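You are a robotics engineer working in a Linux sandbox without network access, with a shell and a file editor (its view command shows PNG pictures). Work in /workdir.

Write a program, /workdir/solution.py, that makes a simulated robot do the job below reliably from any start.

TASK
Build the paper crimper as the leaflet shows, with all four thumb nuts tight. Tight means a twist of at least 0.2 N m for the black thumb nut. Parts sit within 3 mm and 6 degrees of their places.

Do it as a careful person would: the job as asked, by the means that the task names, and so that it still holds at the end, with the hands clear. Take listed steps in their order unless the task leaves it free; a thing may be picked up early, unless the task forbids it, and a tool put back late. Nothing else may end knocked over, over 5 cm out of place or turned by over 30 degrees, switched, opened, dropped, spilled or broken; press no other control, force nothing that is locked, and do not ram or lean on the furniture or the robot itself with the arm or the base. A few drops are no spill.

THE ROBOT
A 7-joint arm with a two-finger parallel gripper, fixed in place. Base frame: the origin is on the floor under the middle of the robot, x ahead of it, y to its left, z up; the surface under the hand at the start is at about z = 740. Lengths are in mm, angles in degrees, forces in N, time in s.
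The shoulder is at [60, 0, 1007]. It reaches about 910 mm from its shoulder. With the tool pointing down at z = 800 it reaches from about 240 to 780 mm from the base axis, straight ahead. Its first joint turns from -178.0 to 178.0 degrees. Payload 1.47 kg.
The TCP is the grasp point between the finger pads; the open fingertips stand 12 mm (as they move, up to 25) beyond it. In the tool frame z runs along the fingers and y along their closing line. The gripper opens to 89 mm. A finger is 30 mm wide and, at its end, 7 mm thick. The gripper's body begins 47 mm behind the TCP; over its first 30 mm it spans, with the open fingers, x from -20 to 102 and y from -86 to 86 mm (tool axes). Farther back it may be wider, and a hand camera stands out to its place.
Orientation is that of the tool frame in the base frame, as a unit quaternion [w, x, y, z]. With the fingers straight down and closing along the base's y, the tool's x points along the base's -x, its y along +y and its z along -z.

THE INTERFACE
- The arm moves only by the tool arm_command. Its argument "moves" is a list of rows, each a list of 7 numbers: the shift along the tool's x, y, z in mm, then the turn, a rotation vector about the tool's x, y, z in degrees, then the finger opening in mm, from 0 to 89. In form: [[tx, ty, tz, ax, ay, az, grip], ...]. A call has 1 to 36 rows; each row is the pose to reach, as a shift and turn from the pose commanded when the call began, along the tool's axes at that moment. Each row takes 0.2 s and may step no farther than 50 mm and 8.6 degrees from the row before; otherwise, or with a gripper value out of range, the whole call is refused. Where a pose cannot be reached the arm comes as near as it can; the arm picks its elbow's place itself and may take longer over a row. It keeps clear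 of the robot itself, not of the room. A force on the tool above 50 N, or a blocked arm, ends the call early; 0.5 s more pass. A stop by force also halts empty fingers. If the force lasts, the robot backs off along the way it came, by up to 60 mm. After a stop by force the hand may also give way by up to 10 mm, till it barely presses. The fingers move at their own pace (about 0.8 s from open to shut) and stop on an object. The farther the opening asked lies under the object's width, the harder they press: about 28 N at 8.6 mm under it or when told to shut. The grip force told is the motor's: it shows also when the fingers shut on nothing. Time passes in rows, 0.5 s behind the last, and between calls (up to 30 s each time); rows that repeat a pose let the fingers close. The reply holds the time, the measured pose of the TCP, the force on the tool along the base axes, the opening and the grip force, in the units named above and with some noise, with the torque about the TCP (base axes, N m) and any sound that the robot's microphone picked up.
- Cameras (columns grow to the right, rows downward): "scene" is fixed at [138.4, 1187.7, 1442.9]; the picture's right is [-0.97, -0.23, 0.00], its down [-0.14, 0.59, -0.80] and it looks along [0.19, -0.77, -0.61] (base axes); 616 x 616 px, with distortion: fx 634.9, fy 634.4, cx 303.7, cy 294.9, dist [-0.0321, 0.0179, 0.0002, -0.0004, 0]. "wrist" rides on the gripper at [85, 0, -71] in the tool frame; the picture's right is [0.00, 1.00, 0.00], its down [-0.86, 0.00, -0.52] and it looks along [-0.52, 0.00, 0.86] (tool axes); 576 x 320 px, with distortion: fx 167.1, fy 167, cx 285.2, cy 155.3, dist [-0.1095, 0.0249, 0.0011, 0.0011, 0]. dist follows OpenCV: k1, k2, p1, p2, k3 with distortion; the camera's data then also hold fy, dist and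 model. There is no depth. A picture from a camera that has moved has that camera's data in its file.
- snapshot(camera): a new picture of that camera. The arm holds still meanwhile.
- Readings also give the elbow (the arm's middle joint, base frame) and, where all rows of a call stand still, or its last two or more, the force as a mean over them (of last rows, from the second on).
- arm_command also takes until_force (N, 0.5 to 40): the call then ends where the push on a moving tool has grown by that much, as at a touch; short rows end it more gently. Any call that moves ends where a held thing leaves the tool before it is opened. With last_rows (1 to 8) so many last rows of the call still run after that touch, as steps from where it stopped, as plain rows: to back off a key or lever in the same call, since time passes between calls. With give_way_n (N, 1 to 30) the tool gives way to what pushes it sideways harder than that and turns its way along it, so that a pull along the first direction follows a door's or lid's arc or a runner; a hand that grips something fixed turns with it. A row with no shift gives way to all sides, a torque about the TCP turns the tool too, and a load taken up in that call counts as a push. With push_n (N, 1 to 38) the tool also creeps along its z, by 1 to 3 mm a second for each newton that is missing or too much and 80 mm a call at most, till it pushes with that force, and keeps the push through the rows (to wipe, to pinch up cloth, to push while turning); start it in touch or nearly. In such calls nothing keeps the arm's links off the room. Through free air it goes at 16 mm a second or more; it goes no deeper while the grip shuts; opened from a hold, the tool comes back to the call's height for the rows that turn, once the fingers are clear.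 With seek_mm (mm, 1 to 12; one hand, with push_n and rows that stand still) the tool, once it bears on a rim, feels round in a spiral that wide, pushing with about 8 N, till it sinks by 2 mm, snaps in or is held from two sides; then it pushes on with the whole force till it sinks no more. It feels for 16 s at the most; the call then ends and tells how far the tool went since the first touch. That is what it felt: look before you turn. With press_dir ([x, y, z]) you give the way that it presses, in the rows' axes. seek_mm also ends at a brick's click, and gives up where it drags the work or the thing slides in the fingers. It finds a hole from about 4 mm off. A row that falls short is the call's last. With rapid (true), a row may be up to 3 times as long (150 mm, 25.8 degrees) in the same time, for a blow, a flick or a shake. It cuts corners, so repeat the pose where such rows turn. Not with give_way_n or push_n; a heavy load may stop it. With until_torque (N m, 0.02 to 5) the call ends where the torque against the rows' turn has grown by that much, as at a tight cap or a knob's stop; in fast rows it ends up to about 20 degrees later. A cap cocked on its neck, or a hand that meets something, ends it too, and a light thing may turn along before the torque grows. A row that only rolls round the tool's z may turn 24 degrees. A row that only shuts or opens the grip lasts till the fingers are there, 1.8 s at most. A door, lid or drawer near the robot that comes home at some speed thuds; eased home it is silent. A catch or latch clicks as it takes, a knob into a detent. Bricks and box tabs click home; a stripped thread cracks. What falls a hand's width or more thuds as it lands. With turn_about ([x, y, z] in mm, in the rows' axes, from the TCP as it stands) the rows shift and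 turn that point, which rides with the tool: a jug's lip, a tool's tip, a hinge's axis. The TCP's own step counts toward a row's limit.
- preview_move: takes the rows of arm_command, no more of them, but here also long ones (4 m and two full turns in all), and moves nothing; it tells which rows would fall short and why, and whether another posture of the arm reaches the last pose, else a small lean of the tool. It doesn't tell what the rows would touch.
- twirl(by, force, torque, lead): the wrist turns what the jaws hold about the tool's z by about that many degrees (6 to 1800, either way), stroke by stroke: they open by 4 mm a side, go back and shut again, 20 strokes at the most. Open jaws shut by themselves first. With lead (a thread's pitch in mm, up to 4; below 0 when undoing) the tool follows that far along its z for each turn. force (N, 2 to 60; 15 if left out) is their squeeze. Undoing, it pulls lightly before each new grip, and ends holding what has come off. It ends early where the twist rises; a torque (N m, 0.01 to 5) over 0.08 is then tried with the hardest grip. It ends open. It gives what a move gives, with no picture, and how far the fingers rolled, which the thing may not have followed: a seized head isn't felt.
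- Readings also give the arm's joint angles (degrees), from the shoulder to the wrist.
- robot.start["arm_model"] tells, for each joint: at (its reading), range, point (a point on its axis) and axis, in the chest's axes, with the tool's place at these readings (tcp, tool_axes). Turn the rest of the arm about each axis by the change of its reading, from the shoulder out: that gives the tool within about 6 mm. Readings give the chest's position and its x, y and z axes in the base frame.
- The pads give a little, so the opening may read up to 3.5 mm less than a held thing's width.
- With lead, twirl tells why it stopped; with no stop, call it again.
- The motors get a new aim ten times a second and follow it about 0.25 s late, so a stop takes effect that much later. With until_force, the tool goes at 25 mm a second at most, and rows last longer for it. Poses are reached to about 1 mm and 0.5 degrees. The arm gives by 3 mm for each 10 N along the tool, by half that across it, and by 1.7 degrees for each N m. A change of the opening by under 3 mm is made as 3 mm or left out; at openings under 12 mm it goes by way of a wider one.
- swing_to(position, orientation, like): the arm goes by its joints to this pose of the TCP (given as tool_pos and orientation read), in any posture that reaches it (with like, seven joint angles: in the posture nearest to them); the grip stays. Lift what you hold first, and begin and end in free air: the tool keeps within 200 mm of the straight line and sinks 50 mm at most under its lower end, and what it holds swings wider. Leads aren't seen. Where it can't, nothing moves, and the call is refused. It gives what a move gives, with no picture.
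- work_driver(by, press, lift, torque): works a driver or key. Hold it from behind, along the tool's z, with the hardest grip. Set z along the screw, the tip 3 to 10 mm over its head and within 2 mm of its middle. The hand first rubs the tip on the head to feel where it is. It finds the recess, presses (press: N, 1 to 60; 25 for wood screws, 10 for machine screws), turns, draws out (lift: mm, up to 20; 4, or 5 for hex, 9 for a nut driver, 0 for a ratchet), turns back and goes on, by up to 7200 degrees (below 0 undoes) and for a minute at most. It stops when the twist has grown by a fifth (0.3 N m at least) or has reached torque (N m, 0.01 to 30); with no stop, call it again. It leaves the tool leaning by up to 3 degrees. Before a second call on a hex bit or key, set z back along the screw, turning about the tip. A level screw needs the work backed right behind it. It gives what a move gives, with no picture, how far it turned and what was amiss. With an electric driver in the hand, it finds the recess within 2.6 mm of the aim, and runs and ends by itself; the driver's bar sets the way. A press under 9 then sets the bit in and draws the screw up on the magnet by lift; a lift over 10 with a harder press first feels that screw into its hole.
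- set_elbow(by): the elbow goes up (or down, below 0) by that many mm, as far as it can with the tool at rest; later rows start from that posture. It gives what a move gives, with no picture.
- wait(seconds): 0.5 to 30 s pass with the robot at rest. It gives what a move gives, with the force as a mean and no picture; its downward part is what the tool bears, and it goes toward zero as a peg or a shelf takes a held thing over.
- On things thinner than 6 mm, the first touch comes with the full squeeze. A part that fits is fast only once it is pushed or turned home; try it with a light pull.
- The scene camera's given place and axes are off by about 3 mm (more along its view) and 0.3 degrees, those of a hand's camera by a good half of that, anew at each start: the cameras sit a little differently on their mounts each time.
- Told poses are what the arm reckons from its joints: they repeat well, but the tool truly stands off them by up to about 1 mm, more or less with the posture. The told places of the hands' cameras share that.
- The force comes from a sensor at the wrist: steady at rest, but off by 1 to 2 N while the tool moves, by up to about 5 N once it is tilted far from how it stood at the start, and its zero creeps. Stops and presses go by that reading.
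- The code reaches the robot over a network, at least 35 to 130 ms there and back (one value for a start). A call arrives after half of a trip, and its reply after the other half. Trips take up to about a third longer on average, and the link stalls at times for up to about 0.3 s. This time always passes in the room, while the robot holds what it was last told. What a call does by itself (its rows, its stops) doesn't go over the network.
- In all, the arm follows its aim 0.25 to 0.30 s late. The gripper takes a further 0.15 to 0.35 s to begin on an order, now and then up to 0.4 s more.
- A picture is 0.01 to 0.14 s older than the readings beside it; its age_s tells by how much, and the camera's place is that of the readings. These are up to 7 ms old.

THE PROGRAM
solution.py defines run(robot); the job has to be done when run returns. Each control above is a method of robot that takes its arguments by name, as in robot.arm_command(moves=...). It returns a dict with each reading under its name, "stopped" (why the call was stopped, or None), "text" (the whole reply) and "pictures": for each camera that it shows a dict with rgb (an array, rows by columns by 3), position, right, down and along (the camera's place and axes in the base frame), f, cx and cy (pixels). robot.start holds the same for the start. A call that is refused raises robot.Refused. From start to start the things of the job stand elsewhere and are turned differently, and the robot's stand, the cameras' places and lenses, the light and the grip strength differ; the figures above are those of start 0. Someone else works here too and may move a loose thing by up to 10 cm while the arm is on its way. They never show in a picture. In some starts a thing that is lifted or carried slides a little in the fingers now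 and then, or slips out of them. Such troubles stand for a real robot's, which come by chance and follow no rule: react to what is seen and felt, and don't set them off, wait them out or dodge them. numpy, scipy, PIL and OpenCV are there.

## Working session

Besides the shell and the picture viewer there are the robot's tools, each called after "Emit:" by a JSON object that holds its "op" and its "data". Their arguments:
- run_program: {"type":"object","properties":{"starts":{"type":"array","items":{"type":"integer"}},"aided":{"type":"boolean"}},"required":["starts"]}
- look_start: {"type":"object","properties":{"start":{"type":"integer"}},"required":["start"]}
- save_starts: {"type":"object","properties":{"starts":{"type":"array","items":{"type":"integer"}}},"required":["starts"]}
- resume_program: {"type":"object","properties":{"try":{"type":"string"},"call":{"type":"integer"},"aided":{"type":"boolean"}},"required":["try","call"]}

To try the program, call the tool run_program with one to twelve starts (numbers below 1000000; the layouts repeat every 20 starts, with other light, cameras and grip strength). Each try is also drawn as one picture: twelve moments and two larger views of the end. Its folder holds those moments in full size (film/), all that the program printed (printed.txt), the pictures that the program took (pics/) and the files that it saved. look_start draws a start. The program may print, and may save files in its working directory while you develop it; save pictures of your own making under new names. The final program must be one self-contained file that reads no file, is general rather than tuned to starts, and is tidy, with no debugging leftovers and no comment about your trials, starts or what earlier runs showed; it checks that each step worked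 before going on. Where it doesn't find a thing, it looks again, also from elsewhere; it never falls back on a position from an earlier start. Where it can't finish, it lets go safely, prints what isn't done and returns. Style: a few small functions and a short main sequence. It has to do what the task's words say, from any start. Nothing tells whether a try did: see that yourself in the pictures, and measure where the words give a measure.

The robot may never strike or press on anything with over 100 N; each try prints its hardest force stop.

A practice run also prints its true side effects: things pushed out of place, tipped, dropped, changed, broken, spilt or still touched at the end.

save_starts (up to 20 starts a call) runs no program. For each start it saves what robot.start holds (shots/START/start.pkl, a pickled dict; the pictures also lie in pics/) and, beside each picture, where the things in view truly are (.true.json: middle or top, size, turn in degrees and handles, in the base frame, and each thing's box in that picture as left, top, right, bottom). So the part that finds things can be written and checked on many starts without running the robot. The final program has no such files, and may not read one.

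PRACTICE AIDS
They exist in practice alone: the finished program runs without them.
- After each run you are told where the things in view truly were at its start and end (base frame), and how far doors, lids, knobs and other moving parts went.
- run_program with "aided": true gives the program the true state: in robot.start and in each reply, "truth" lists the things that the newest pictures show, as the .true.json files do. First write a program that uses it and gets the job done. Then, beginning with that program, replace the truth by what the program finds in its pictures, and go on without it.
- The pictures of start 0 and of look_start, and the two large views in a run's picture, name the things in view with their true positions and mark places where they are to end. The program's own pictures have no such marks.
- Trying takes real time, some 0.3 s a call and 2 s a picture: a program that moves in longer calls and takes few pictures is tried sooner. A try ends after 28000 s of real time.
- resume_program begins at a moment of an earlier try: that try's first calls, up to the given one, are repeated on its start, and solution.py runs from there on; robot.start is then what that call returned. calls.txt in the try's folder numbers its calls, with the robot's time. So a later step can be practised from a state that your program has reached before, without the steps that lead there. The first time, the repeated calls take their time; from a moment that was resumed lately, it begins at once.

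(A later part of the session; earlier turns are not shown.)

```bash
cd /workdir && cat src/g_job.py
```

```text
# ---------------------------------------------------------------- picking up

OVER_RODS = TABLE + ROD_TOP + 15
HELD_FAST = (1.5, 0.4, 0.15, 0.2, 2, 0.3)
HELD_LOOSELY = (7, 0.4, 5, 0.2, 10, 0.3)
BUILD, TURN, MOVE = range(3)
NUT_ROLL = -70


@dataclass
class Grip:
    """The tool's pose in a part's frame, how awkward the grip is, what it is good for, and how the part lies if it is
    put down. The opening is that of the fingers on their way down, the quality that of the fit once it is held."""
    kind: Kind
    tool: np.ndarray
    width: float
    cost: float
    use: int
    lie: np.ndarray
    opening: float = 89
    quality: float = 1.0


def height_of(kind, lie):
    return apply(lie, kind.shape.edges[:, :3])[:, 2].max()


def roller_grips(kind):
    """The grips on a roller; those off its middle or slanted along it only serve to move it."""
    width = kind.widths[1]
    for tip, side, lean in itertools.product((kind.tip, kind.tip / 2), (90, 270), (0, 18, -18, 36, -36, 54, -54)):
        for shift, slant in itertools.product((0, 35, -35), (0, 30)):
            tool = flat(0, 0, 0, side) @ pose((shift, 0, 0), (lean, 0, 0)) @ pose(turn=(0, -slant, 0))
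            use = MOVE if shift or slant or abs(lean) > 40 else BUILD
            yield Grip(kind, tool @ pose((slant / 3, 0, fingertip(width) + tip)) @ DOWN, width,
                       abs(lean) + tip + slant + abs(shift), use, kind.lies[1])


def grips(kind, lie):
    """The grips on a part that lies so. The slanted last one turns a fallen part by a quarter as it is put down."""
    def uprightness(lie):
        return lie[2, 2] if OVER in kind.tumbles else abs(lie[2, 2])
    upright, middle = uprightness(lie) > 0.5, height_of(kind, lie) / 2
    tip = kind.tip if upright else max(3, middle - 6)
    low = max(3, tip - 10)
    ways = [(kind.widths[side // 90 % 2], (lie @ flat(0, 0, 0, side))[:3, 1]) for side in range(0, 360, 90 if kind.period else 15)]
    for width, closing in ways + [(round(height_of(kind, np.eye(4))), sign * lie[:3, 2]) for sign in (1, -1)]:
        if width is None or abs(closing[2]) > 0.1:
            continue
        across = flat(0, 0, 0, heading(closing) - 90)

        def tool(x, z, lean, corner):
            return inv(lie) @ across @ pose((x, 0, z), (0, -lean, 0)) @ pose((corner, 0, fingertip(width))) @ DOWN
        plain = upright and width == min(filter(None, kind.widths))
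        yield Grip(kind, tool(0, tip, 0, 0), width, 0, BUILD if plain else MOVE, lie)
        off = min(np.ptp(apply(inv(across) @ lie, kind.shape.edges[:, :3])[:, 0]) // 3, 22) * bool(kind.period)
        for lean, shift, corner in itertools.product((0, 10, -10, 20, -20, 30, -30, 40, 50), {0, off, -off}, (12, 0, -9)):
            z = low + (15 - corner) * np.sin(np.radians(abs(lean)))
            if z < 2 * middle - 3 and (shift or lean or corner):
                yield Grip(kind, tool(shift, z, lean, np.copysign(1, lean) * corner), width,
                           abs(lean) + 2 * abs(shift) + z, MOVE, lie)
        turned = lying(kind.shape, across @ pose(turn=END) @ inv(across) @ lie)
        if uprightness(turned) > uprightness(lie) + 0.5 and height_of(kind, turned) < 60:
            yield Grip(kind, tool(2.4 - 0.7 * (middle - low), low, 55, 15), width, 55, TURN, turned)


def facing(T, grip):
    """Of the poses in which the held part looks the same as in T, the one that is easiest on the arm."""
    def effort(U):
        roll = wrist_roll(U @ grip.tool) - (NUT_ROLL if grip.kind is NUT else 0)
        return stretch(pose((0, 0, 100)) @ U @ grip.tool) > REACH, abs(roll)
    return min((T @ flat(0, 0, 0, yaw) for yaw in np.arange(0, 360, grip.kind.period or 15)), key=effort)


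def is_clear(gap, tool, obstacles, room):
    """Whether the hand has this much room at the tool's pose and on the way down to it."""
    return all(separation(hand(round(gap)), pose((0, 0, up)) @ tool, *obstacle) > room for up in (0, 30) for obstacle in obstacles)


def choose_grip(bench, part):
    """The most useful grip that the arm reaches with room for the fingers."""
    options = []
    for grip in roller_grips(part.kind) if part.kind in ROLLERS else grips(part.kind, part.lie):
        tool = part.pose @ grip.tool
        lowest = apply(tool, hand(round(grip.width + 12)).edges[:, :3])[:, 2].min()
        blocked = any(norm(twist(inv(T) @ tool)) < 20 for T in bench.blocked)
        if lowest > TABLE + 0.5 and reachable(tool) and reachable(pose((0, 0, 35)) @ tool) and not blocked:
            over_seat = pose((0, 0, 100)) @ facing(bench.base @ bench.seat, grip) @ grip.tool
            unsure = part.perched and OVER in part.kind.tumbles
            if grip.use == BUILD and (unsure or part.kind in ROLLERS and not reachable(over_seat)):
                grip.use = MOVE
            options.append(grip)
    options.sort(key=lambda g: (g.use, g.cost + g.width / 5, abs(wrist_roll(part.pose @ g.tool))))
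    near = bench.obstacles(part.pose, but=part)
    for (room, slack), grip in itertools.product([(3, 12), (0, 12), (0, 6)], options):
        if is_clear(grip.width + slack, part.pose @ grip.tool, near, room):
            return replace(grip, opening=grip.width + slack)
    return None


def approach(arm, bench, part):
    """Brings the open fingers over the part; returns the part as seen from there and its grip, or None."""
    tool = None
    for _ in range(4):
        grip = choose_grip(bench, part)
        bench.forget(part)
        if grip is None:
            return None
        if tool is not None and arm.grip == grip.opening and norm(twist(inv(tool) @ part.pose @ grip.tool)[3:]) < 20:
            return part, grip
        arm.grip, tool = grip.opening, part.pose @ grip.tool
        hover = within_reach(tool, tool[2, 3] + 45 + part.kind.shape.radius)
        arm.travel(hover, OVER_RODS + 30 if norm((hover - arm.pose)[:2, 3]) > 10 else 0)
        view = arm.look()
        again = [p for p in bench.scan(view) if p.kind is part.kind and norm((p.pose - part.pose)[:2, 3]) < 35]
        quality, part = (1, again[0]) if again else measure(view.behind(bench.assembly()), part)
        if quality < (0.55 if part.doubt else 0.35):
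            return None
    return None


def pick(arm, bench, part):
    """Takes the part and lifts it; returns its grip as measured, or None."""
    found = approach(arm, bench, part)
    if not found:
        return None
    part, grip = found
    arm.move(pose((0, 0, 30)) @ part.pose @ grip.tool, 12, **{'until_force': 6} if part.perched else {})
    quality, part = measure(arm.look().behind(bench.assembly()), part)
    tool = part.pose @ grip.tool
    if quality > (0.5 if part.doubt else 0.35):
        if arm.move(pose((0, 0, 24)) @ tool, 4) and arm.move(tool, 4, until_force=6):
            arm.set_grip(grip.width - 10)
            if abs(arm.gap - grip.width) < 3:
                offset = twist(inv(tool) @ arm.pose)
                grip.tool = grip.tool @ pose(offset[:3] * [1, 0, 1], offset[3:] * [0, 1, 0])
                grip.quality, T = held_fit(arm.look(), arm, grip, part.perched)
                grip.tool = inv(T) @ arm.pose
                arm.shift((0, 0, 35), 8)
                return grip
            arm.set_grip(grip.opening)
        else:
            bench.blocked.append(tool)
    bench.scan(look_round(arm))
    return None


def holding(arm, grip):
    return arm.gap > grip.width - 5 and arm.reply['grip_force'] > 8


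def held_fit(view, arm, grip, loosely):
    """The quality of fit and the pose of the held part: right where the grip has it, or anywhere on the pads."""
    shape, T, pads = grip.kind.shape, arm.pose @ inv(grip.tool), arm.pose @ pose((0, 0, 20))
    return locate(view, shape, T, HELD_LOOSELY, pads) if loosely else refine([view], shape, T, HELD_FAST, pads)


def has_slid(view, arm, grip):
    """Measures anew how the part sits in the fingers; returns whether that has changed."""
    def pixels(T):
        now, before = (view.project(apply(U, grip.kind.shape.edges[:, :3])) for U in (T, arm.pose @ inv(grip.tool)))
        return norm(now - before, axis=1).mean()
    (quality, T), (other, U) = (held_fit(view, arm, grip, loosely) for loosely in (False, True))
    if quality < min(other, grip.quality) - 0.1 and pixels(U) > 2:
        T = U
    slid, grip.tool = pixels(T) > 2, inv(T) @ arm.pose
    view.blockers.append((grip.kind.shape, T))
    return slid


# ---------------------------------------------------------------- putting down

BESIDE = [*circle(0.8, 4)[[0, 2, 1, 3]], *circle(1.4, 8)[[0, 4, 1, 5, 3, 7, 2, 6]], *circle(0.6, 3), *circle(2.2, 8)]


def carry(arm, grip, target):
    """Carries the held part over the rods till the tool is at the target; returns whether it got there with it."""
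    hanging = arm.pose[2, 3] - apply(arm.pose @ inv(grip.tool), grip.kind.shape.edges[:, :3])[:, 2].min()
    return holding(arm, grip) and arm.travel(target, OVER_RODS + 15 + hanging) and holding(arm, grip)


def release(arm, grip, rise):
    arm.set_grip(grip.width + 9)
    arm.shift((0, 0, rise), 12)


def free_spot(bench, grip, tool):
    """The held part as it can be put down: in its rest, or where there is room to take it with a better grip."""
    if grip.kind in bench.rests and grip.kind not in bench.fallen and grip.use == BUILD:
        return Part(grip.kind, facing(bench.rests[grip.kind], grip), grip.kind.lies[0])
    room = np.min([shape.distance(apply(inv(T), bench.spots + (0, 0, 5))) for shape, T in bench.obstacles()], axis=0)
    merit = np.minimum(room, 90) + 200 * bench.bare - 0.05 * norm(bench.spots - tool[:3, 3], axis=1)
    for wanted, spot in itertools.product((TURN, MOVE), bench.spots[np.argsort(-merit)[:30]]):
        near = bench.obstacles(pose(spot))
        parts = [Part(grip.kind, flat(*spot, yaw) @ grip.lie, grip.lie) for yaw in range(0, 360, 30)]
        for part in sorted(parts, key=lambda p: abs(wrist_roll(p.pose @ grip.tool) - wrist_roll(tool))):
            there = part.pose @ grip.tool
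            if (reachable(there) and reachable(pose((0, 0, 60)) @ there) and is_clear(grip.width + 9, there, near, 8) and
                    all(separation(grip.kind.shape, part.pose, *obstacle) > 20 for obstacle in near)):
                later = choose_grip(bench, part)
                if later and later.use <= wanted:
                    return part
    raise Trouble(f'there is no room to set down the {grip.kind.name}')


def set_aside(arm, bench, grip):
    """Puts the held part down to take it anew; returns whether it was held till then."""
    part = free_spot(bench, grip, arm.pose)
    if not carry(arm, grip, pose((0, 0, 28)) @ part.pose @ grip.tool):
        if holding(arm, grip):
            raise Trouble(f'the way with the {grip.kind.name} is blocked')
        return False
    has_slid(arm.look(), arm, grip)
    arm.move(pose((0, 0, 15)) @ part.pose @ grip.tool, 4)
    arm.move(pose((0, 0, -6)) @ part.pose @ grip.tool, 1.5, until_force=4)
    release(arm, grip, 50)
    if grip.kind in ROLLERS and part.lie is not grip.kind.lies[0]:
        bench.fallen.add(grip.kind)
    if grip.kind not in bench.fallen:
        bench.loose.append(part)
    return True


def lower(arm, grip, levels, goal):
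    """Lowers the tool through the levels till the part is under the goal; where it catches, it is tried beside that spot."""
    def level():
        return (arm.pose @ inv(grip.tool))[2, 3]
    caught_at, start = np.inf, arm.aim
    while norm((arm.aim - start)[:2, 3]) < 4.5:
        arm.follow([pose((0, 0, z - arm.aim[2, 3])) @ arm.aim for z in levels if z < arm.aim[2, 3]], until_force=4)
        if goal < level() < caught_at - 2.5 and holding(arm, grip):
            has_slid(arm.look(), arm, grip)
            caught_at, above, offsets = level(), pose((0, 0, 2.5)) @ arm.aim, list(BESIDE)
        if level() <= goal or not holding(arm, grip):
            return holding(arm, grip)
        if len(offsets) < len(BESIDE) - 7 and level() < goal + 4.5 and grip.kind is not NUT:
            return True
        if not offsets:
            break
        arm.follow([above, above @ pose(offsets.pop(0))])
    return False


def insert(arm, bench, grip):
    """Lowers the held part over its rods, pins or bearings; returns whether it is then seen in its seat."""
    kind, top = grip.kind, ROD_TOP - bench.seat[2, 3]
    entry, clear = {FEED: (9, 100), KNOB: (7, top + 22), PLAIN: (7, top + 22)}.get(kind, (top, top + 12))
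    seat = inv(bench.base) @ facing(bench.base @ bench.seat, grip)

    def tool(height):
        return pose((0, 0, height)) @ bench.base @ seat @ grip.tool @ pose(arm.bias)
    for _ in range(3):
        if not carry(arm, grip, tool(clear)):
            return False
        view = arm.look()
        if has_slid(view, arm, grip):
            return False
        if not base_has_moved(view, bench):
            break
    arm.move(tool(clear - 6), 3)
    home, floor = tool(0)[2, 3], (bench.base @ seat)[2, 3]
    stop = max(0, TABLE + ROD_TOP - 44 - home) if kind in (BLACK, WHITE) else 0
    heights = np.r_[clear:entry + 6:-4, entry + 4:max(entry - 17, 4):-1.5, entry - 17:stop + 4:-4, stop + 4:(stop or -2.5) - 0.1:-1]
    if lower(arm, grip, home + heights, floor + (7 if kind is NUT else stop + 2)):
        arm.bias = np.clip(arm.bias + 0.4 * (inv(tool(0)) @ arm.aim)[:3, 3] * [1, 1, 0], -1.5, 1.5)
        if kind is NUT:
            screw(arm, tool(0)[2, 3])
    elif holding(arm, grip):
        arm.shift((0, 0, home + clear - arm.aim[2, 3]), 4, until_force=20)
        return False
    release(arm, grip, max(TABLE + ROD_TOP + 35 - arm.pose[2, 3], 25))
    return is_seated(arm, bench, Part(kind, seat))


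def is_seated(arm, bench, part):
    """Whether the part is seen in its seat, from here or from farther back; if so, it is noted as built."""
    for _ in range(2):
        view, seat = arm.look().behind(bench.assembly()), bench.base @ part.pose
        quality, T = locate(view, part.kind.shape, seat, (0.55, 0.55, 3, 0.3, 0.3, 0.4))
        if quality > 0.4 and abs((T - seat)[2, 3]) < 5:
            bench.built.append(part)
            return True
        arm.move(arm.aim @ pose((-35, 0, -15)), 12)
        base_has_moved(arm.look(), bench)
    return False


# ---------------------------------------------------------------- the nuts

PITCH = 1.0
NUT_TORQUE = 0.35


def screw(arm, home):
    """Turns the nut between the fingers down till it is tight; home is the tool's level then."""
    start = arm.aim
    for _ in range(8):
        arm.take(arm.robot.twirl(by=900, force=15, torque=NUT_TORQUE, lead=PITCH))
        arm.grip = 36
        if arm.reply['stopped']:
            return
        start = pose((0, 0, max(home - start[2, 3], -PITCH * arm.reply['fingers rolled'] / 360))) @ start
        arm.move(start)
    raise Trouble('a thumb nut did not get tight')


def check_nuts(arm, bench):
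    """Draws each nut up once more, since the buffers give as its neighbours are done up."""
    grip = next(grips(NUT, np.eye(4)))
    for nut in (p for p in bench.built if p.kind is NUT):
        tool = facing(bench.base @ nut.pose, grip) @ grip.tool
        if not (arm.travel(pose((0, 0, 25)) @ tool, 0) and arm.move(tool, 4, until_force=6)):
            raise Trouble('a thumb nut cannot be reached')
        screw(arm, tool[2, 3])
        release(arm, grip, 30)


# ---------------------------------------------------------------- the job

def fetch(arm, bench, part):
    """Takes the part and builds it in, or sets it down for a better grip; notes if it gets lost on the way."""
    grip = pick(arm, bench, part)
    if grip is None:
        bench.misses.append(part.pose[:2, 3])
    elif grip.use != BUILD or not insert(arm, bench, grip):
        if not (holding(arm, grip) and set_aside(arm, bench, grip)):
            bench.fallen.add(part.kind)
        elif grip.use == BUILD:
            measure_base(arm, bench)


def build(arm, bench, kind):
    """Builds in a part of this kind, looking for it anew whenever it is not where it was."""
    step, in_vain = len(bench.built), 0
    for attempt in range(1, 16):
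        if kind in bench.fallen and bench.lacks(kind):
            in_vain += not recover(arm, bench, kind, attempt)
        elif bench.likeliest(kind, arm.pose[:3, 3]) is None:
            scan_table(arm, bench, attempt)
        part = bench.likeliest(kind, arm.pose[:3, 3])
        if part and len(bench.built) == step:
            fetch(arm, bench, part)
        if len(bench.built) > step:
            return
        if in_vain == 5:
            raise Trouble(f'a {kind.name} was not found')
        if attempt == 4:
            bench.fallen.add(kind)
    raise Trouble(f'a {kind.name} could not be built in')


def withdraw(arm):
    """Sets down whatever is still held and lifts the hand clear."""
    if arm.reply['grip_force'] > 8:
        arm.shift((0, 0, TABLE + 15 - arm.aim[2, 3]), 4, until_force=4)
        arm.set_grip(min(arm.gap + 9, 89))
    arm.shift((0, 0, max(TABLE + 240 - arm.aim[2, 3], 0)), 15)


def run(robot):
    arm = Arm(robot)
    to_do = [kind.name for kind, _ in STEPS] + ['last check of the nuts']
    try:
        base, views = calibrate(arm, find_base(arm))
        bench = Bench(base, find_leaflet(base, views))
        scan_table(arm, bench, 0)
        for kind, _ in STEPS:
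            build(arm, bench, kind)
            to_do.pop(0)
        check_nuts(arm, bench)
        print('The crimper is built and its nuts are tight.')
    except (Trouble, robot.Refused) as trouble:
        print(f'Stopped: {trouble}. Not done: {", ".join(to_do)}.')
    withdraw(arm)
```

```bash
cd /workdir && cat src/b_vision.py src/c_models.py src/e_find.py
```

```text
# ---------------------------------------------------------------- pictures

class View:
    """A picture freed of its distortion, with its camera's pose and the shapes that are known to block its sight."""

    def __init__(self, picture, camera, blockers=()):
        self.camera, self.blockers = camera, list(blockers)
        size = np.array(picture['rgb'].shape[1::-1])
        self.focal, self.middle = picture['f'], size / 2 + 40
        lens = np.array([[self.focal, 0, picture['cx']], [0, picture.get('fy', self.focal), picture['cy']], [0, 0, 1]])
        ideal = np.array([[self.focal, 0, self.middle[0]], [0, self.focal, self.middle[1]], [0, 0, 1]])
        dist = np.array(picture.get('dist', np.zeros(5)), float)
        source = cv2.initUndistortRectifyMap(lens, dist, None, ideal, (size + 80).tolist(), cv2.CV_32FC2)[0]
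        self.rgb = sample(picture['rgb'].astype(np.float32), source).clip(0)
        self.covered = np.pad(((source > 3) & (source < size - 4)).all(-1)[1:-1, 1:-1], 1).astype(np.float32)

    @property
    def eye(self):
        return self.camera[:3, 3]

    def behind(self, blockers):
        """The same view with more shapes that block its sight."""
        view = copy.copy(self)
        view.blockers = self.blockers + blockers
        return view

    def project(self, points):
        q = (points - self.eye) @ self.camera[:3, :3]
        return np.clip(q[..., :2] / np.maximum(q[..., 2:], 1e-3), -150, 150) * self.focal + self.middle

    def sees(self, points):
        seen = sample(self.covered, self.project(points)[None])[0] > 0.5
        for shape, T in self.blockers:
            back = inv(T)
            seen[seen] = ~shape.hides(apply(back, points[seen]), apply(back, self.eye))
        return seen


def sample(image, uv):
    if not uv.size:
        return np.zeros(uv.shape[:2] + image.shape[2:])
    return cv2.remap(image, uv.astype(np.float32), None, cv2.INTER_CUBIC, borderMode=cv2.BORDER_REPLICATE)


def clear_edges(view, shape, T):
    """The edge points of a shape that are seen and stand apart, with their places and normals in the picture."""
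    points, tangents = shape.outline(apply(inv(T), view.eye))
    uv = view.project(apply(T, points))
    along = unit(view.project(apply(T, points + 0.1 * tangents)) - uv)
    across = along[:, ::-1] * [1, -1]
    sideways, lengthways = (np.abs((uv * v).sum(1)[:, None] - v @ uv.T) for v in (across, along))
    crowded = ((lengthways < 1.2) & (sideways > 0.35) & (sideways < 2.6)).any(1)
    keep = view.sees(apply(T, points)) & ~crowded
    return points[keep], uv[keep], across[keep]


def match_edges(view, shape, T, reach):
    """Model edge points, their normals in the picture, where the picture's edge lies and how sharp it is."""
    points, uv, across = clear_edges(view, shape, T)
    steps = np.arange(-reach - 1, reach + 1.01, 0.25)
    line, along = uv[:, None] + steps[:, None] * across[:, None], across[:, None, ::-1] * [1, -1]
    profile = np.mean([sample(view.rgb, line + s * along) for s in (-0.8, 0, 0.8)], axis=0)
    slope = norm(profile[:, 6:] - profile[:, :-6], axis=-1)
    mid, steps = slope[:, 1:-1], steps[4:-4]
    peak = (mid >= slope[:, :-2]) & (mid > slope[:, 2:])
    best = (peak * np.sqrt(mid) * np.exp(-0.5 * (steps / reach) ** 2)).argmax(1)
    rows = np.arange(len(best))
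    before, top, after = (slope[rows, best + k] for k in range(3))
    offset = steps[best] + 0.25 * np.clip(0.5 * (before - after) / np.minimum(before - 2 * top + after, -1e-6), -1, 1)
    sharpness = peak[rows, best] * np.clip((top - 4) / (8 + 0.12 * profile.mean(-1).min(1)), 0, 1)
    return points, across, uv + offset[:, None] * across, sharpness


def solve(misfit, x, sigma, scale):
    """Robust Gauss-Newton steps on misfit(x), in pixels with weights, under a prior of zero mean."""
    for _ in range(3):
        r, weight = misfit(x)
        J = np.array([(misfit(x + 0.01 * e)[0] - r) / 0.01 for e in np.eye(len(x))]).T
        w = weight / (1 + (r / scale) ** 2) ** 2 / scale ** 2 / 4
        prior = 1 / np.square(sigma)
        x = x - np.linalg.solve(J.T @ (J * w[:, None]) + np.diag(prior), J.T @ (w * r) + prior * x)
    return x


def edge_misfit(views, matches, T):
    errors = [((view.project(apply(T, p)) - uv) * n).sum(1) for view, (p, n, uv, _) in zip(views, matches)]
    return np.concatenate(errors), np.concatenate([m[3] for m in matches])


def agreement(errors, weights):
    return (weights * (np.abs(errors) < 0.6)).sum() / max(len(errors), 10)


def refine(views, shape, T, sigma, frame, reaches=(3, 2, 1.5)):
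    """The share of edges that agree, and the pose near T that fits them best; sigma holds in the frame."""
    x = np.zeros(6)

    def moved(x):
        return frame @ pose(x[:3], x[3:]) @ inv(frame) @ T
    for reach in reaches:
        matches = [match_edges(view, shape, moved(x), reach) for view in views]
        x = solve(lambda x: edge_misfit(views, matches, moved(x)), x, sigma, reach / 3)
    return agreement(*edge_misfit(views, matches, moved(x))), moved(x)


def support(views, shape, T):
    """How many more of the shape's edges agree with the views than would by chance."""
    errors, weights = edge_misfit(views, [match_edges(view, shape, T, 1.5) for view in views], T)
    return (agreement(errors, weights) - 0.4) * len(errors)


def search(view, shape, T, sigma, frame):
    """The two poses on a grid round T whose outlines lie best on the picture's edges."""
    coarse = max(1, sigma[0] / 7.5)
    smooth = coarse * cv2.GaussianBlur(np.log(view.rgb + 15), (0, 0), 0.8 * coarse)
    slopes = cv2.Sobel(smooth, -1, 1, 0), cv2.Sobel(smooth, -1, 0, 1)
    steps = coarse * np.repeat([1.5, np.degrees(2 / shape.radius)], 3)
    axes = [step * np.arange(-n, n + 1) for step, n in zip(steps, (2.5 * np.array(sigma) / steps).astype(int))]
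    shifts, found = np.array(list(itertools.product(*axes[:3]))) @ frame[:3, :3].T, []
    for turn in itertools.product(*axes[3:]):
        U = frame @ pose(turn=turn) @ inv(frame) @ T
        points, _, across = (a[::2] for a in clear_edges(view, shape, U))
        uv = view.project(apply(U, points) + shifts[:, None])
        strength = norm(sample(slopes[0], uv) * across[:, :1] + sample(slopes[1], uv) * across[:, 1:], axis=-1)
        score = np.minimum(strength, 0.8).sum(1) / max(len(points), 10)
        found.append((score.max(), pose(shifts[score.argmax()]) @ U))
    return [U for _, U in sorted(found, key=first, reverse=True)[:2]]


def locate(view, shape, T, sigma, frame=None):
    """As refine, but also from starts as far off as sigma allows."""
    frame = T if frame is None else frame
    return max((refine([view], shape, U, sigma, frame) for U in [T] + search(view, shape, T, sigma, frame)), key=first)


# ---------------------------------------------------------------- the kit and the hand

TABLE = 740.3
PLATE = 14.0
ROD_TOP = 131.5
RODS = [(x, y) for y in (-68, 68) for x in (-26, 26)]
ALONG_Y = pose(turn=(-90, 0, 0))
SIDE, END, OVER = (90, 0, 0), (0, 90, 0), (180, 0, 0)


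def side_block(height, paint, notch_below, notch_above):
    below, above = 5.2 * notch_below, height - 5.2 * notch_above
    half = [(37, 0), (37, height), *[(5.7, height)] * notch_above, (3, above), (3, below), *[(5.7, 0)] * notch_below]
    return Shape(*[Prism(half, -11, 11, place=flat(0, 0, 0, yaw) @ pose(turn=SIDE), paint=paint) for yaw in (0, 180)],
                 box(-3, 3, -11, 11, below, above, paint=paint), *[hole(3.7, z, x) for z in (-0.14, height) for x in (-26, 26)])


def roller(*knob):
    return Shape(cylinder(15, -55, 55, place=ALONG_Y, paint='grey'), cylinder(5, -82, 82, place=ALONG_Y), *knob)


@dataclass(frozen=True, eq=False)
class Kind:
    """A kind of part: its widths across y and x, how high the fingertips take it, the turn about z after
    which it looks the same (0 if it is round), and the turns in which it may come to lie when it falls."""
    name: str
    shape: Shape
    widths: tuple
    tip: float
    period: float
    tumbles: tuple = ()

    @property
    def paint(self):
        return self.shape.prisms[0].paint

    def lies(self):
        """Its poses over the table; the first is the one in which it is laid out (a roller in its rest)."""
        if self in ROLLERS:
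            return [pose((0, 0, height)) for height in (25, 16)]
        return [np.eye(4)] + [lying(self.shape, pose(turn=turn)) for turn in self.tumbles]


def lying(shape, turned):
    """The pose in which a shape, so turned, lies on the plane z = 0 with its middle over the origin."""
    points = apply(turned, shape.edges[:, :3])
    return pose(-(points.min(0) + points.max(0) * [1, 1, 0]) / [2, 2, 1]) @ turned


BLACK = Kind('black side block', side_block(26, 'black', False, True), (22, 74), 17, 180, (SIDE, END, OVER))
WHITE = Kind('white side block', side_block(31, 'grey', True, True), (22, 74), 22, 180, (SIDE, END))
TEAL = Kind('teal side block', side_block(28, 'teal', True, False), (22, 74), 19, 180, (SIDE, END, OVER))
KNOB = Kind('knob roller', roller(cylinder(18.3, -103, -89, place=ALONG_Y, paint='red')), (None, 30), -8, 360)
PLAIN = Kind('plain roller', roller(), (None, 30), -8, 180)
FEED = Kind('feed block', Shape(box(-35, 35, -22, 22, 0, 40, paint='wood'), box(-35, 35, 22, 26, 0, 45, paint='wood'),
                                box(-35, 35, -26, -22, 0, 45, paint='wood')), (52, 70), 22, 180, (SIDE, END, OVER))
BUFFER = Kind('yellow buffer', Shape(cylinder(9, 0, 14, paint='yellow'), hole(3.6, 14), hole(3.6, -0.14)), (18, 18), 3, 0, (SIDE,))
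BRIDGE = Kind('crimper bridge', Shape(box(-13, 13, -57, 57, 0, 8, paint='grey'), box(-37, 37, 57, 79, 0, 9, paint='grey'),
                                      box(-37, 37, -79, -57, 0, 9, paint='grey'), *[hole(3.9, 9, *rod) for rod in RODS]),
              (None, 26), 2, 180)
NUT = Kind('black thumb nut', Shape(cylinder(12.25, 4, 15, paint='black'), cylinder(7, 0, 4), hole(3, 15), hole(3, -0.14)),
           (24.5, 24.5), 4, 0, (SIDE, OVER))
BASE = Kind('base', Shape(box(-95, 95, -110, 110, 0, 11.6, paint='navy'), *[cylinder(2.9, 11.6, ROD_TOP - 1, *rod) for rod in RODS]),
            (), 0, 180)
KINDS = [BRIDGE, KNOB, PLAIN, FEED, WHITE, TEAL, BLACK, NUT, BUFFER]
ROLLERS = (KNOB, PLAIN)

REST = Shape(*[box(-17, 17, *span, paint='wood') for span in [(-76, 76, -25, -20), (62, 76, -20, 2), (-76, -62, -20, 2)]])
LEAFLET = Shape(Prism([(0, -3), (265, 180), (0, 250)], -215, 215, place=pose(turn=-120 * unit(np.ones(3)))))
STEPS = ([(BLACK, (0, y, PLATE)) for y in (-68, 68)] + [(KNOB, (0, 0, PLATE + 26))] +
         [(WHITE, (0, y, PLATE + 26)) for y in (-68, 68)] + [(PLAIN, (0, 0, PLATE + 57))] +
         [(TEAL, (0, y, PLATE + 57)) for y in (-68, 68)] + [(FEED, (x, 0, PLATE)) for x in (55, -55)] +
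         [(BUFFER, (*rod, PLATE + 85)) for rod in RODS] + [(BRIDGE, (0, 0, PLATE + 99))] +
         [(NUT, (*rod, PLATE + 108)) for rod in RODS])

SHOULDER = np.array([60.0, 0.0, 1007.0])
MOUNT = pose((85.1, 0.2, -70.3), (0, -31.15, 0)) @ pose(turn=(0, 0, 90))
DOWN = pose(turn=(180, 0, 0))


def fingertip(gap):
    """How far the fingertips stand beyond the TCP."""
    return np.sqrt(55 ** 2 - (gap / 2 - 9) ** 2) - 30


@functools.lru_cache
def hand(gap, pad=0.0, whole=True):
    """The gripper at this opening, in the tool frame, grown by pad; the whole includes the camera and the wrist."""
    tip, inner = fingertip(gap), gap / 2
    spans = [(-28, 28, -52, 52, -150, -47), (-54, -28, -17, 17, -117, -81)]
    spans += [(74, 110, -13, 13, -100, -65), (-55, 55, -55, 55, -300, -150)] * whole
    for side in (1, -1):
        for half, thick, z0, z1 in [(15, 7, tip - 10, tip), (15, 14, tip - 42, tip - 10), (15, 22, -60, tip - 42),
                                    (7, 42 + (89 - gap) / 7, -75, tip - 55)]:
            spans.append((-half, half, *sorted([side * inner, side * (inner + thick)]), z0, z1))
    return Shape(*[box(*(np.array(span) + pad * np.array([-1, 1] * 3))) for span in spans])


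# ---------------------------------------------------------------- finding things on the table

CELL = 2.0
ON_TABLE = (5, 5, 0.01, 0.01, 0.01, 4)


def hull(points):
    return cv2.convexHull(np.round(points * 8).astype(np.int32))


def fill(image, view, prism, T, value):
    points = apply(T, prism.edges[:, :3])
    points = points[(points - view.eye) @ view.camera[:3, 2] > 5]
    if len(points):
        cv2.fillConvexPoly(image, hull(view.project(points)), int(value), shift=3)


def tints(view, spots):
    """The logarithms of the picture's red, green and blue over the usual colour at these spots."""
    seen = view.sees(spots)
    colour = np.median(sample(view.rgb, view.project(spots[seen] if seen.any() else spots)[None])[0], axis=0)
    return cv2.split(np.log((cv2.GaussianBlur(view.rgb, (0, 0), 0.6) + 2) / (colour + 2)))


def paint_masks(view, table):
    """Where the picture shows each paint, judged against the colour of the table round a pose on it."""
    free = view.covered.astype(np.uint8)
    for shape, T in view.blockers:
        for prism in shape.prisms:
            fill(free, view, prism, T, 0)
    r, g, b = tints(view, apply(table, np.mgrid[-200:181:20, -600:601:20, :1].reshape(3, -1).T))
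    red, blue, cool, dark = r - g, b - g, b - r, g < np.log(0.56)
    plain = np.abs(red) < 0.35
    masks = {'navy': dark & plain & (cool > 0.29), 'black': dark & plain & (cool > -0.15) & (cool < 0.36),
             'grey': ~dark & plain & (cool > 0.075), 'wood': plain & (cool < -0.17) & (blue > -0.45),
             'yellow': plain & (blue < -0.38), 'teal': red < -0.4, 'red': red > 0.4, 'table': ~dark & (np.abs(cool) < 0.075)}
    return {paint: (mask * free).astype(np.float32) for paint, mask in masks.items()}


def templates(shape, T, eye, level, half):
    """Weights for the paints of an upright shape at this pose, as the eye sees it on the plane z = level."""
    def draw(points):
        points = apply(T, points)
        seen = eye[:2] + (points[:, :2] - eye[:2]) * ((eye[2] - level) / (eye[2] - points[:, 2:]))
        image = np.zeros((2 * half + 1,) * 2, np.uint8)
        return cv2.fillConvexPoly(image, hull((seen - T[:2, 3]) / CELL + half), 1, shift=3)
    whole, tops = 0, {}
    for prism in (p for p in shape.prisms if p.paint):
        whole = whole | draw(prism.edges[:, :3])
        tops[prism.paint] = tops.get(prism.paint, 0) | draw(prism.faces[prism.faces[:, 5] > 0.5, :3])
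    ring = cv2.dilate(whole, np.ones((7, 7))) - whole
    weights = {paint: top / top.sum() / len(tops) for paint, top in tops.items()}
    main = shape.prisms[0].paint
    weights[main] = weights[main] - ring / ring.sum()
    return {paint: w.astype(np.float32) for paint, w in weights.items()}


def candidates(view, masks, kind, area):
    """Scores and poses on the table, within area(points), at which the paints match an upright part of a kind."""
    painted, rise = kind.shape.faces[kind.shape.paints.astype(bool)], TABLE + kind.lies[0][2, 3]
    level = rise + painted[:, 2].max()
    half = int((norm(painted[:, :2], axis=1).max() + level - TABLE + 12) / CELL)
    span = min(1.5 * (view.eye[2] - level), 1100) + half * CELL
    centre = view.eye[:2] + view.camera[:2, 2] * min(view.eye[2] - level, 900)
    xs, ys = (np.arange(c - span, c + span, CELL) for c in centre)
    grid = np.stack([*np.meshgrid(xs, ys), np.full((len(ys), len(xs)), level)], -1)
    uv = view.project(grid).astype(np.float32)
    maps = {p: cv2.remap(masks[p], uv, None, cv2.INTER_LINEAR) for p in set(kind.shape.paints) - {None}}
    blobs = ((maps[kind.paint] > 0.5) & area(grid)).astype(np.uint8)
    top_cells = (painted[:, 5] > 0.5).sum() * (3 / CELL) ** 2
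    found = []
    for x, y, w, h, cells in cv2.connectedComponentsWithStats(blobs)[2][1:]:
        if cells < 0.5 * top_cells:
            continue
        window = np.s_[y:y + h + 2 * half, x:x + w + 2 * half]
        crops = {p: cv2.copyMakeBorder(m, *[half] * 4, cv2.BORDER_CONSTANT)[window] for p, m in maps.items()}
        matches = []
        for yaw in np.arange(0, max(kind.period, 1), np.clip(300 / half, 4, 10)):
            weights = templates(kind.shape, flat(xs[x + w // 2], ys[y + h // 2], rise, yaw), view.eye, level, half)
            score = sum(cv2.matchTemplate(crops[p], weights[p], cv2.TM_CCORR) for p in weights)
            i, j = np.unravel_index(score.argmax(), score.shape)
            matches.append((score[i, j], flat(xs[x + j], ys[y + i], rise, yaw)))
        found.append(max(matches, key=first))
    return sorted(found, key=first, reverse=True)
```

```bash
cd /workdir && cat src/f_bench.py src/f_perch.py
```

```text
# ---------------------------------------------------------------- what is known of the bench

NEAR = 300.0
UNSURE = 1000.0
HIGH = TABLE + 205


class Trouble(Exception):
    """A step cannot be done."""


@dataclass(eq=False)
class Part:
    """A part with its pose and the way it lies. The doubt grows with the distance that it was seen from, and is
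    zero if it was seen from all sides. A perched part does not lie flat on the table."""
    kind: Kind
    pose: np.ndarray
    lie: np.ndarray = None
    doubt: float = NEAR
    perched: bool = False


def separation(shape, T, other, U):
    """About the least distance between two shapes, up to 30; below zero where they overlap."""
    least = 30.0
    for a, b, there in ((shape, other, inv(U) @ T), (other, shape, inv(T) @ U)):
        points = apply(there, a.faces[:, :3])
        least = b.distance(points[norm(points, axis=1) < b.radius + 30]).min(initial=least)
    return least


def overlap(a, b):
    """Whether two loose parts would take up the same piece of the table."""
    shares = []
    for one, other in ((a, b), (b, a)):
        points = apply(one.pose, one.kind.shape.faces[::5, :3])
        points[:, 2] = apply(other.pose, other.kind.shape.faces[:, :3].mean(0))[2]
        shares.append((other.kind.shape.distance(apply(inv(other.pose), points)) < 0.5).mean())
    return max(shares) > 0.12


def in_line(eye, a, b):
    """Whether the line of sight over the top of part b goes through part a."""
    points = apply(b.pose, b.kind.shape.faces[:, :3])
    beyond = 2 * points[points[:, 2] > points[:, 2].max() - 1].mean(0, keepdims=True) - eye
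    return a.kind.shape.hides(apply(inv(a.pose), beyond), apply(inv(a.pose), eye))[0]


def measure(view, part):
    """The quality of fit and the part as this view shows it."""
    if part.perched:
        quality, T = refine([view], part.kind.shape, part.pose, (1, 1, 1, 1.5, 1.5, 1.5), part.pose)
    else:
        quality, T = locate(view, part.kind.shape, part.pose, ON_TABLE, part.pose @ inv(part.lie))
    return quality, replace(part, pose=T, doubt=part.doubt and max(norm(T[:3, 3] - view.eye), NEAR))


def sightings(view, masks, kind, area):
    """The parts of a kind that the view shows upright on the table, the best fitting first."""
    shape, lie, found = kind.shape, kind.lies[0], []
    tops = shape.faces[shape.faces[:, 5] > 0.5, :3] * [1.2, 1.1, 1]
    for score, T in candidates(view, masks, kind, area):
        round_it = view.project(apply(T @ inv(lie), circle(shape.radius + 12, 24)))
        if (score > (0.66 if kind in ROLLERS else 0.78) and view.sees(apply(T, tops)).mean() > 0.92 and
                sample(masks['table'], round_it[None]).mean() > 0.35):
            quality, part = measure(view, Part(kind, T, lie))
            if quality > 0.5:
                found.append((quality, part))
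            elif part.doubt > NEAR:
                found.append((quality, Part(kind, T, lie, part.doubt + UNSURE)))
    return [part for _, part in sorted(found, key=first, reverse=True)]


class Bench:
    """The base, the parts built onto it (in its frame), the loose things as last seen, the kinds of which a part
    fell, the places at which a pick failed, and the tool's poses that it could not get down to."""

    def __init__(self, base, leaflet):
        self.base, self.table, self.leaflet = base, base, leaflet
        self.built, self.loose, self.rests, self.fallen = [], [], {}, set()
        self.misses, self.blocked = [], []
        spots = apply(base, np.mgrid[-150:101:25, -500:501:25, :1].reshape(3, -1).T)
        self.spots = spots[np.abs(norm((spots - SHOULDER)[:, :2], axis=1) - 520) < 140]
        self.bare = np.zeros(len(self.spots))

    @property
    def seat(self):
        """Where the next part belongs, in the base's frame."""
        return pose(STEPS[len(self.built)][1])

    def assembly(self):
        return [(BASE.shape, self.base)] + [(p.kind.shape, self.base @ p.pose) for p in self.built]

    def obstacles(self, near=None, but=None):
        loose = [(REST, T) for T in self.rests.values()] + [(p.kind.shape, p.pose) for p in self.loose if p is not but]
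        return [(shape, T) for shape, T in self.assembly() + [(LEAFLET, self.leaflet)] + loose
                if near is None or norm((T - near)[:2, 3]) < shape.radius + 260]

    def in_area(self, view, points):
        """Which of the points lie over the table and are seen steeply enough."""
        x, y, _ = np.moveaxis(apply(inv(self.table), points), -1, 0)
        steep = norm(points[..., :2] - view.eye[:2], axis=-1) < 1.5 * (view.eye[2] - TABLE)
        return steep & (x > -245) & (x < 400) & (np.abs(y) < 700) & (norm(points[..., :2], axis=-1) > 170)

    def scan(self, view):
        """Notes the bare table and the upright parts that the view shows, but none of a kind of which one fell."""
        view = view.behind(self.assembly() + [(LEAFLET, self.leaflet)])
        masks, seen = paint_masks(view, self.table), []
        patches = self.spots[:, None] + np.vstack([circle(20, 6), circle(45, 14)])
        self.bare = np.maximum(self.bare, sample(masks['table'], view.project(patches)).mean(1))

        def outranks(old, new):
            larger = old.kind.paint == new.kind.paint and KINDS.index(old.kind) < KINDS.index(new.kind)
            return old in seen or old.doubt < new.doubt or (larger and new.doubt > NEAR)
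        for kind in (k for k in KINDS if self.needs(k) and k not in self.fallen):
            for part in sightings(view, masks, kind, functools.partial(self.in_area, view)):
                clash = [p for p in self.loose if overlap(p, part) or (p in seen and in_line(view.eye, p, part))]
                if not any(outranks(p, part) for p in clash):
                    seen.append(part)
                    self.loose = [p for p in self.loose if p not in clash] + [part]
                    if kind in ROLLERS and part.doubt < UNSURE:
                        self.rests[kind] = part.pose
        return seen

    def note(self, part):
        """Notes a part that was found astray: as built if it fell right into its seat."""
        seats = [self.seat @ flat(0, 0, 0, yaw) for yaw in range(0, 360, part.kind.period or 5)]
        for seat in seats if part.kind is not NUT else []:
            off = twist(inv(self.base @ seat) @ part.pose)
            if norm(off[:3]) < 4 and norm(off[3:]) < 6:
                return self.built.append(Part(part.kind, seat))
        self.loose = [p for p in self.loose if not overlap(p, part)] + [part]

    def forget(self, part):
        self.loose = [p for p in self.loose if p is not part]

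    def needs(self, kind):
        return sum(k is kind for k, _ in STEPS[len(self.built):])

    def lacks(self, kind):
        """Whether fewer loose parts of a kind are known than are still needed."""
        return sum(p.kind is kind and p.doubt < UNSURE for p in self.loose) < self.needs(kind)

    def likeliest(self, kind, spot):
        """The loose part of a kind that fell, or else that is surest, was missed least often and lies nearest."""
        def cost(part):
            misses = sum(norm(part.pose[:2, 3] - miss) < 25 for miss in self.misses)
            return part.doubt > 0, (part.doubt > UNSURE) * 1500 + misses * 1000 + norm((part.pose[:3, 3] - spot)[:2])
        return min((p for p in self.loose if p.kind is kind), key=cost, default=None)


def find_base(arm):
    """The rough pose of the base, with its x pointing away from the robot."""
    for attempt in range(4):
        picture = arm.robot.snapshot(camera='scene')['pictures']['scene']
        for view in (View(picture, camera_pose(picture)), arm.look()):
            middle = view.eye + view.camera[:3, 2] * (TABLE - view.eye[2]) / view.camera[2, 2]
            masks = paint_masks(view, pose(middle))
            for score, T in candidates(view, masks, BASE, lambda p: np.abs(norm(p[..., :2], axis=-1) - 550) < 350):
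                if score > 0.7:
                    return T if T[:2, 0] @ T[:2, 3] > 0 else T @ flat(0, 0, 0, 180)
        arm.travel(pose(SHOULDER * [1, 1, 0]) @ flat(0, 0, 0, 60 - 40 * attempt) @ flat(400, 0, 1030, 120) @ DOWN, 1030)
    raise Trouble('the base was not found')


def orbit(arm, spot, outward, height):
    """Views of a spot from four sides."""
    arm.grip, views = 89, []
    for roll, higher in [(135, 40), (45, 0), (-45, 40), (-135, 0)]:
        tool = flat(*spot[:2], 0, heading(spot - SHOULDER) + roll) @ pose((outward, 0, 0)) @ DOWN
        arm.travel(within_reach(tool, TABLE + height + higher), 0 if views else HIGH)
        views.append(arm.look())
    return views


def calibrate(arm, base):
    """Fits the hand camera's mount to views of the base; returns the base's exact pose and the views."""
    views = orbit(arm, base[:3, 3], -25, 175)
    tools = [view.camera @ inv(MOUNT) for view in views]
    x = np.zeros(10)

    def placed(x):
        for view, tool in zip(views, tools):
            view.camera = tool @ MOUNT @ pose(x[4:7], x[7:])
        return base @ flat(*x[:4])
    for reach in (14, 8, 4, 2, 1.5):
        T = placed(x)
        matches = [match_edges(view, BASE.shape, T, reach) for view in views]
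        x = solve(lambda x: edge_misfit(views, matches, placed(x)), x, (20, 20, 0.1, 5, 2, 2, 2, 0.4, 0.4, 0.4), reach / 3)
    if agreement(*edge_misfit(views, matches, placed(x))) < 0.3:
        raise Trouble('the base could not be measured')
    arm.mount = MOUNT @ pose(x[4:7], x[7:])
    return placed(x), views


def find_leaflet(base, views):
    """The pose of the leaflet behind the base: bare table shows just outside its foot and sides, and none inside."""
    foot, sides = [(0, y, 8) for y in range(-200, 201, 20)], [(0, y, z) for y in (-203, 203) for z in range(15, 90, 10)]
    leaning = pose(turn=(0, 35, 0))
    inside = apply(leaning, foot + sides)
    outside = np.vstack([np.multiply(foot, (1, 1.07, 0)) - (9, 0, 0), apply(leaning, np.multiply(sides, (1, 1.07, 1)))])
    shifts = np.mgrid[120:270:3, -150:151:5, :1].reshape(3, -1).T
    tables, found = [paint_masks(view, base)['table'] for view in views], []
    for yaw in np.arange(-18, 19, 1.5):
        score = sum(sign * sample(table, view.project(apply(base, apply(flat(0, 0, 0, yaw), points) + shifts[:, None]))).mean(1)
                    for view, table in zip(views, tables) for sign, points in ((1, outside), (-1, inside)))
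        found.append((score.max(), base @ flat(*shifts[score.argmax()], yaw)))
    return max(found, key=first)[1]


def survey(arm, bench, round_):
    """Views of the table beside the base, from other places in each round."""
    for y in np.array([-380, -130, 130, 380]) + (0, 70, -70)[round_ % 3]:
        spot = apply(bench.table, (-60 + 30 * (round_ % 2), y, 0))
        side = heading(spot - SHOULDER)
        side += wrap(heading(bench.table[:3, 0]) - side, 180)
        for lean in (0, 30):
            arm.grip = 89
            arm.travel(within_reach(flat(*spot, side) @ pose(turn=(0, -lean, 0)) @ DOWN, TABLE + 240), HIGH)
            yield arm.look()


def scan_table(arm, bench, round_):
    for view in survey(arm, bench, round_):
        bench.scan(view)


def look_round(arm):
    """Lifts the empty hand and looks at what lies under it."""
    arm.shift((0, 0, 30), 10)
    arm.move(within_reach(arm.aim, max(HIGH, arm.aim[2, 3])), 20)
    arm.set_grip(89)
    return arm.look()


def base_has_moved(view, bench):
    """Looks whether the base still stands in its place, and notes the new one if not."""
    def fit(T, *sigmas):
        for sigma in sigmas:
            quality, T = locate(view.behind(bench.assembly()[1:]), BASE.shape, T, sigma)
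        return quality, T
    quality, T = fit(bench.base, (2, 2, 0.01, 0.01, 0.01, 0.5))
    if quality < 0.45:
        quality, T = fit(bench.base, (45, 45, 0.01, 0.01, 0.01, 12), ON_TABLE)
    shift = apply(T, circle(70, 8)) - apply(bench.base, circle(70, 8))
    moved = quality > 0.4 and norm(shift, axis=1).max() > 3.2
    if moved:
        bench.base = T
    return moved


def measure_base(arm, bench):
    """Measures the base's place anew from four sides; returns the views."""
    views = orbit(arm, bench.base[:3, 3], 10, HIGH - TABLE)
    base_has_moved(views[1], bench)
    quality, T = refine([view.behind(bench.assembly()[1:]) for view in views], BASE.shape, bench.base, ON_TABLE, bench.base)
    if quality > 0.4:
        bench.base = T
    return views


# ---------------------------------------------------------------- finding a part that fell

def evidence(view, bench, kind):
    """For each pixel: 1 where a kind's paint shows that no known thing accounts for, -1 where plate or table shows."""
    masks, paints = paint_masks(view, bench.table), set(kind.shape.paints) - {None}
    known, plate = np.zeros((2, *view.covered.shape), np.uint8)
    fill(plate, view, BASE.shape.prisms[0], bench.base, 1)
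    r, g, b = tints(view, apply(bench.base, circle(1, 60) * (88, 100, 0) + (0, 0, PLATE)))
    dark = masks['navy'] + masks['black'] > 0
    black = (b - r < -0.08) | (g < -0.75) | (cv2.dilate(plate, np.ones((3, 3))) == 0)
    masks.update(black=dark & black, navy=dark & ~black)
    for shape, T in bench.obstacles():
        for prism in (p for p in shape.prisms if len(p.faces) > 60):
            fill(known, view, prism, T, prism.paint in paints | {None, 'wood' if kind is BUFFER else None})
    unknown = sum(masks[paint] for paint in paints) * (1 - cv2.dilate(known, np.ones((3, 3))))
    return cv2.GaussianBlur(np.float32(unknown) - masks['navy'] - masks['table'], (0, 0), 0.8)


def suspects(view, bench, kind):
    """The spots on the table beside the base at which the view shows a patch of such evidence."""
    grid = apply(bench.table, np.mgrid[-250:400:CELL, -590:590:CELL, 10:11].T[0])
    warm = (sample(evidence(view, bench, kind), view.project(grid)) > 0.5) & bench.in_area(view, grid)
    _, _, stats, middles = cv2.connectedComponentsWithStats(cv2.morphologyEx(np.uint8(warm), cv2.MORPH_OPEN, np.ones((4, 4))))
    spots = [grid[round(y), round(x)] for (x, y), cells in zip(middles[1:], stats[1:, 4])
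             if cells * CELL ** 2 > 0.15 * kind.shape.radius ** 2]
    return [spot for spot in spots if BASE.shape.distance(apply(inv(bench.base), [spot]))[0] > 0 and
            LEAFLET.distance(apply(inv(bench.leaflet), [spot]))[0] > 5 and norm((spot - SHOULDER)[:2]) < 900]


def covered(views, maps, kind, poses):
    """How much of the maps a part covers in each of the poses. The sides of a pale part look like the table."""
    faces = kind.shape.faces[::len(kind.shape.faces) // 200 + 1]
    points, normals = (faces[:, k:k + 3] @ poses[:, :3, :3].transpose(0, 2, 1) for k in (0, 3))
    points, score = points + poses[:, None, :3, 3], 0
    if kind.paint == 'grey':
        normals = normals * normals[..., 2:].clip(0.3) ** 2
    for view, weights in zip(views, maps):
        rays = view.eye - points
        sizes = (normals * rays).sum(-1).clip(0) / norm(rays, axis=-1) ** 3
        score += (sample(weights, view.project(points)) * sizes).sum(1)
    return score


def guess_poses(views, maps, kind, spot):
    """Poses near each lie that cover the evidence round a spot well, climbed to from random ones where it is warm."""
    rng, middle = np.random.default_rng(), pose(kind.shape.faces[:, :3].mean(0))
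    spots = np.mgrid[-135:136:5, -135:136:5, 8:ROD_TOP + 25:5].reshape(3, -1).T + (*spot[:2], TABLE)
    warmth = 1e-3
    for view, weights in zip(views, maps):
        warm = sample(cv2.GaussianBlur(weights.clip(0), (0, 0), 2), view.project(spots).reshape(55, -1, 2))
        warmth += np.sqrt(warm.ravel().clip(0))
    for lie in (pose(turn=twist(lie)[3:]) @ inv(middle) for lie in kind.lies):
        starts = rng.choice(spots, 300, p=warmth ** 6 / (warmth ** 6).sum())
        grounds, scores = np.array([flat(*start, rng.uniform(0, 360)) for start in starts]), np.full(300, -np.inf)
        for stride in np.geomspace(8, 0.7, 70):
            trials = grounds.copy()
            trials[:, :3, 3] += rng.normal(0, stride, (len(trials), 3))
            turns = rng.normal(0, stride / kind.shape.radius, (len(trials), 3)) * [0.6, 0.6, 1.2]
            trials[:, :3, :3] = Rotation.from_rotvec(turns).as_matrix() @ trials[:, :3, :3]
            tried = covered(views, maps, kind, trials @ lie) * (trials[:, 2, 2] > 0.6) * (2 + trials[:, 2, 2])
            grounds[tried > scores], scores = trials[tried > scores], np.maximum(scores, tried)
            best = np.argsort(-scores)[:max(int(0.955 * len(scores)), 24 // len(kind.lies))]
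            grounds, scores = grounds[best], scores[best]
        yield from grounds @ lie


def as_perched(kind, T):
    """The part at this pose, with the lie that is nearest to it."""
    axis = np.array((0, 1, 0) if kind in ROLLERS else (0, 0, 1))
    alike = [T @ pose(turn=angle * axis) for angle in range(0, 360, 5 if kind in ROLLERS else kind.period or 5)]
    T, lie = max(itertools.product(alike, kind.lies[::-1]), key=lambda c: c[0][2, :3] @ c[1][2, :3])
    return Part(kind, T, lie, doubt=0, perched=True)


def laid_flat(views, kind, T):
    """The ways in which a part near this pose may lie flat on the table."""
    middle, along = apply(T, kind.shape.faces[:, :3].mean(0)), T[:3, np.abs(T[2, :3]).argmin()]
    for lie, yaw in itertools.product(kind.lies, range(0, 360, 90 if kind.period else 30)):
        ground = flat(*middle[:2], TABLE, heading(along) + yaw)
        if kind.period or yaw == 0 or abs(lie[2, 2]) < 0.5:
            _, U = refine(views, kind.shape, ground @ lie, (8, 8, 0.2, 0.05, 0.05, 10), ground, (8, 5, 3, 2, 1.5))
            yield Part(kind, U, lie, doubt=0)


def is_possible(bench, part):
    """Whether a part can lie so: not far from its lie, over the table, and not inside the plate or a built part."""
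    points = apply(part.pose, part.kind.shape.faces[:, :3])
    solids = [(BASE.shape.prisms[0], bench.base)] + bench.assembly()[1:]
    return (part.pose[2, :3] @ part.lie[2, :3] > 0.5 and points[:, 2].min() > TABLE - 4 and
            all((solid.distance(apply(inv(T), points)) < -4).mean() < 0.05 for solid, T in solids))


def find_fallen(views, bench, kind, spot):
    """The part of this kind that best explains what the views show round a spot, or None."""
    shape, maps = kind.shape, [evidence(view, bench, kind) for view in views]
    views, middle = [view.behind(bench.assembly()) for view in views], pose(shape.faces[:, :3].mean(0))

    def settle(T):
        for sigma in (4, 2):
            T = refine(views, shape, T, np.repeat([sigma, 2 * sigma], 3), T @ middle)[1]
        return T

    def is_evident(T):
        pro, told, whole = (covered(views, weights, kind, T[None])[0]
                            for weights in (maps, np.abs(maps), [view.covered for view in views]))
        return pro > max(0.4 * told, 0.12 * whole)
    by_seat = [bench.base @ bench.seat @ flat(*shift, 2, yaw) for *shift, _ in circle(3, 3) for yaw in (-3, 0, 3)]
    guesses = filter(is_evident, [*guess_poses(views, maps, kind, spot), *by_seat])
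    best = max(map(settle, guesses), key=functools.partial(support, views, shape), default=None)
    if best is None:
        return None
    rolled = [best @ middle @ pose(turn=(angle, 0, 0)) @ inv(middle) for angle in (90, 180, 270) if kind.tumbles]
    parts = [as_perched(kind, T) for T in [best, *map(settle, rolled)]]
    parts += laid_flat(views, kind, best) if kind not in ROLLERS else []
    trust = 0.8 if any(separation(shape, best, *other) < 6 for other in bench.obstacles(best)) else 0.4
    part = max((p for p in parts if is_possible(bench, p) and is_evident(p.pose)), default=None,
               key=lambda p: support(views, shape, p.pose) * (trust if p.perched else 1))
    return part if part and refine(views, shape, part.pose, [0.1] * 6, part.pose)[0] > 0.5 else None


def inspect(arm, bench, kind, spot):
    """Looks for a part at a spot from four sides: from close by where there is room for that."""
    low = within_reach(pose(spot) @ DOWN, TABLE + 130)
    if norm((spot - bench.base[:3, 3])[:2]) < 1:
        views = measure_base(arm, bench)
    elif norm((low - bench.base)[:2, 3]) > 215 and LEAFLET.distance(apply(inv(bench.leaflet), [low[:3, 3]]))[0] > 100:
        views = orbit(arm, spot, 10, 90)
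    else:
        views = orbit(arm, spot, 10, HIGH - TABLE)
    return find_fallen(views, bench, kind, spot)


def recover(arm, bench, kind, round_):
    """Looks for a part that is astray: under the hand, on the base, then all over the table. Returns if it is found."""
    tried = []
    for view in itertools.chain([look_round(arm)], survey(arm, bench, round_)):
        here, middle = arm.pose[:3, 3], bench.base[:3, 3]
        spots = [(norm((spot - here)[:2]), spot) for spot in suspects(view, bench, kind)]
        for _, spot in sorted(spots + [(norm((middle - here)[:2]) - 90, middle)], key=first):
            if all(norm((spot - other)[:2]) > 60 for other in tried):
                tried.append(spot)
                part = inspect(arm, bench, kind, spot)
                if part:
                    bench.note(part)
                    return True
    return False
```

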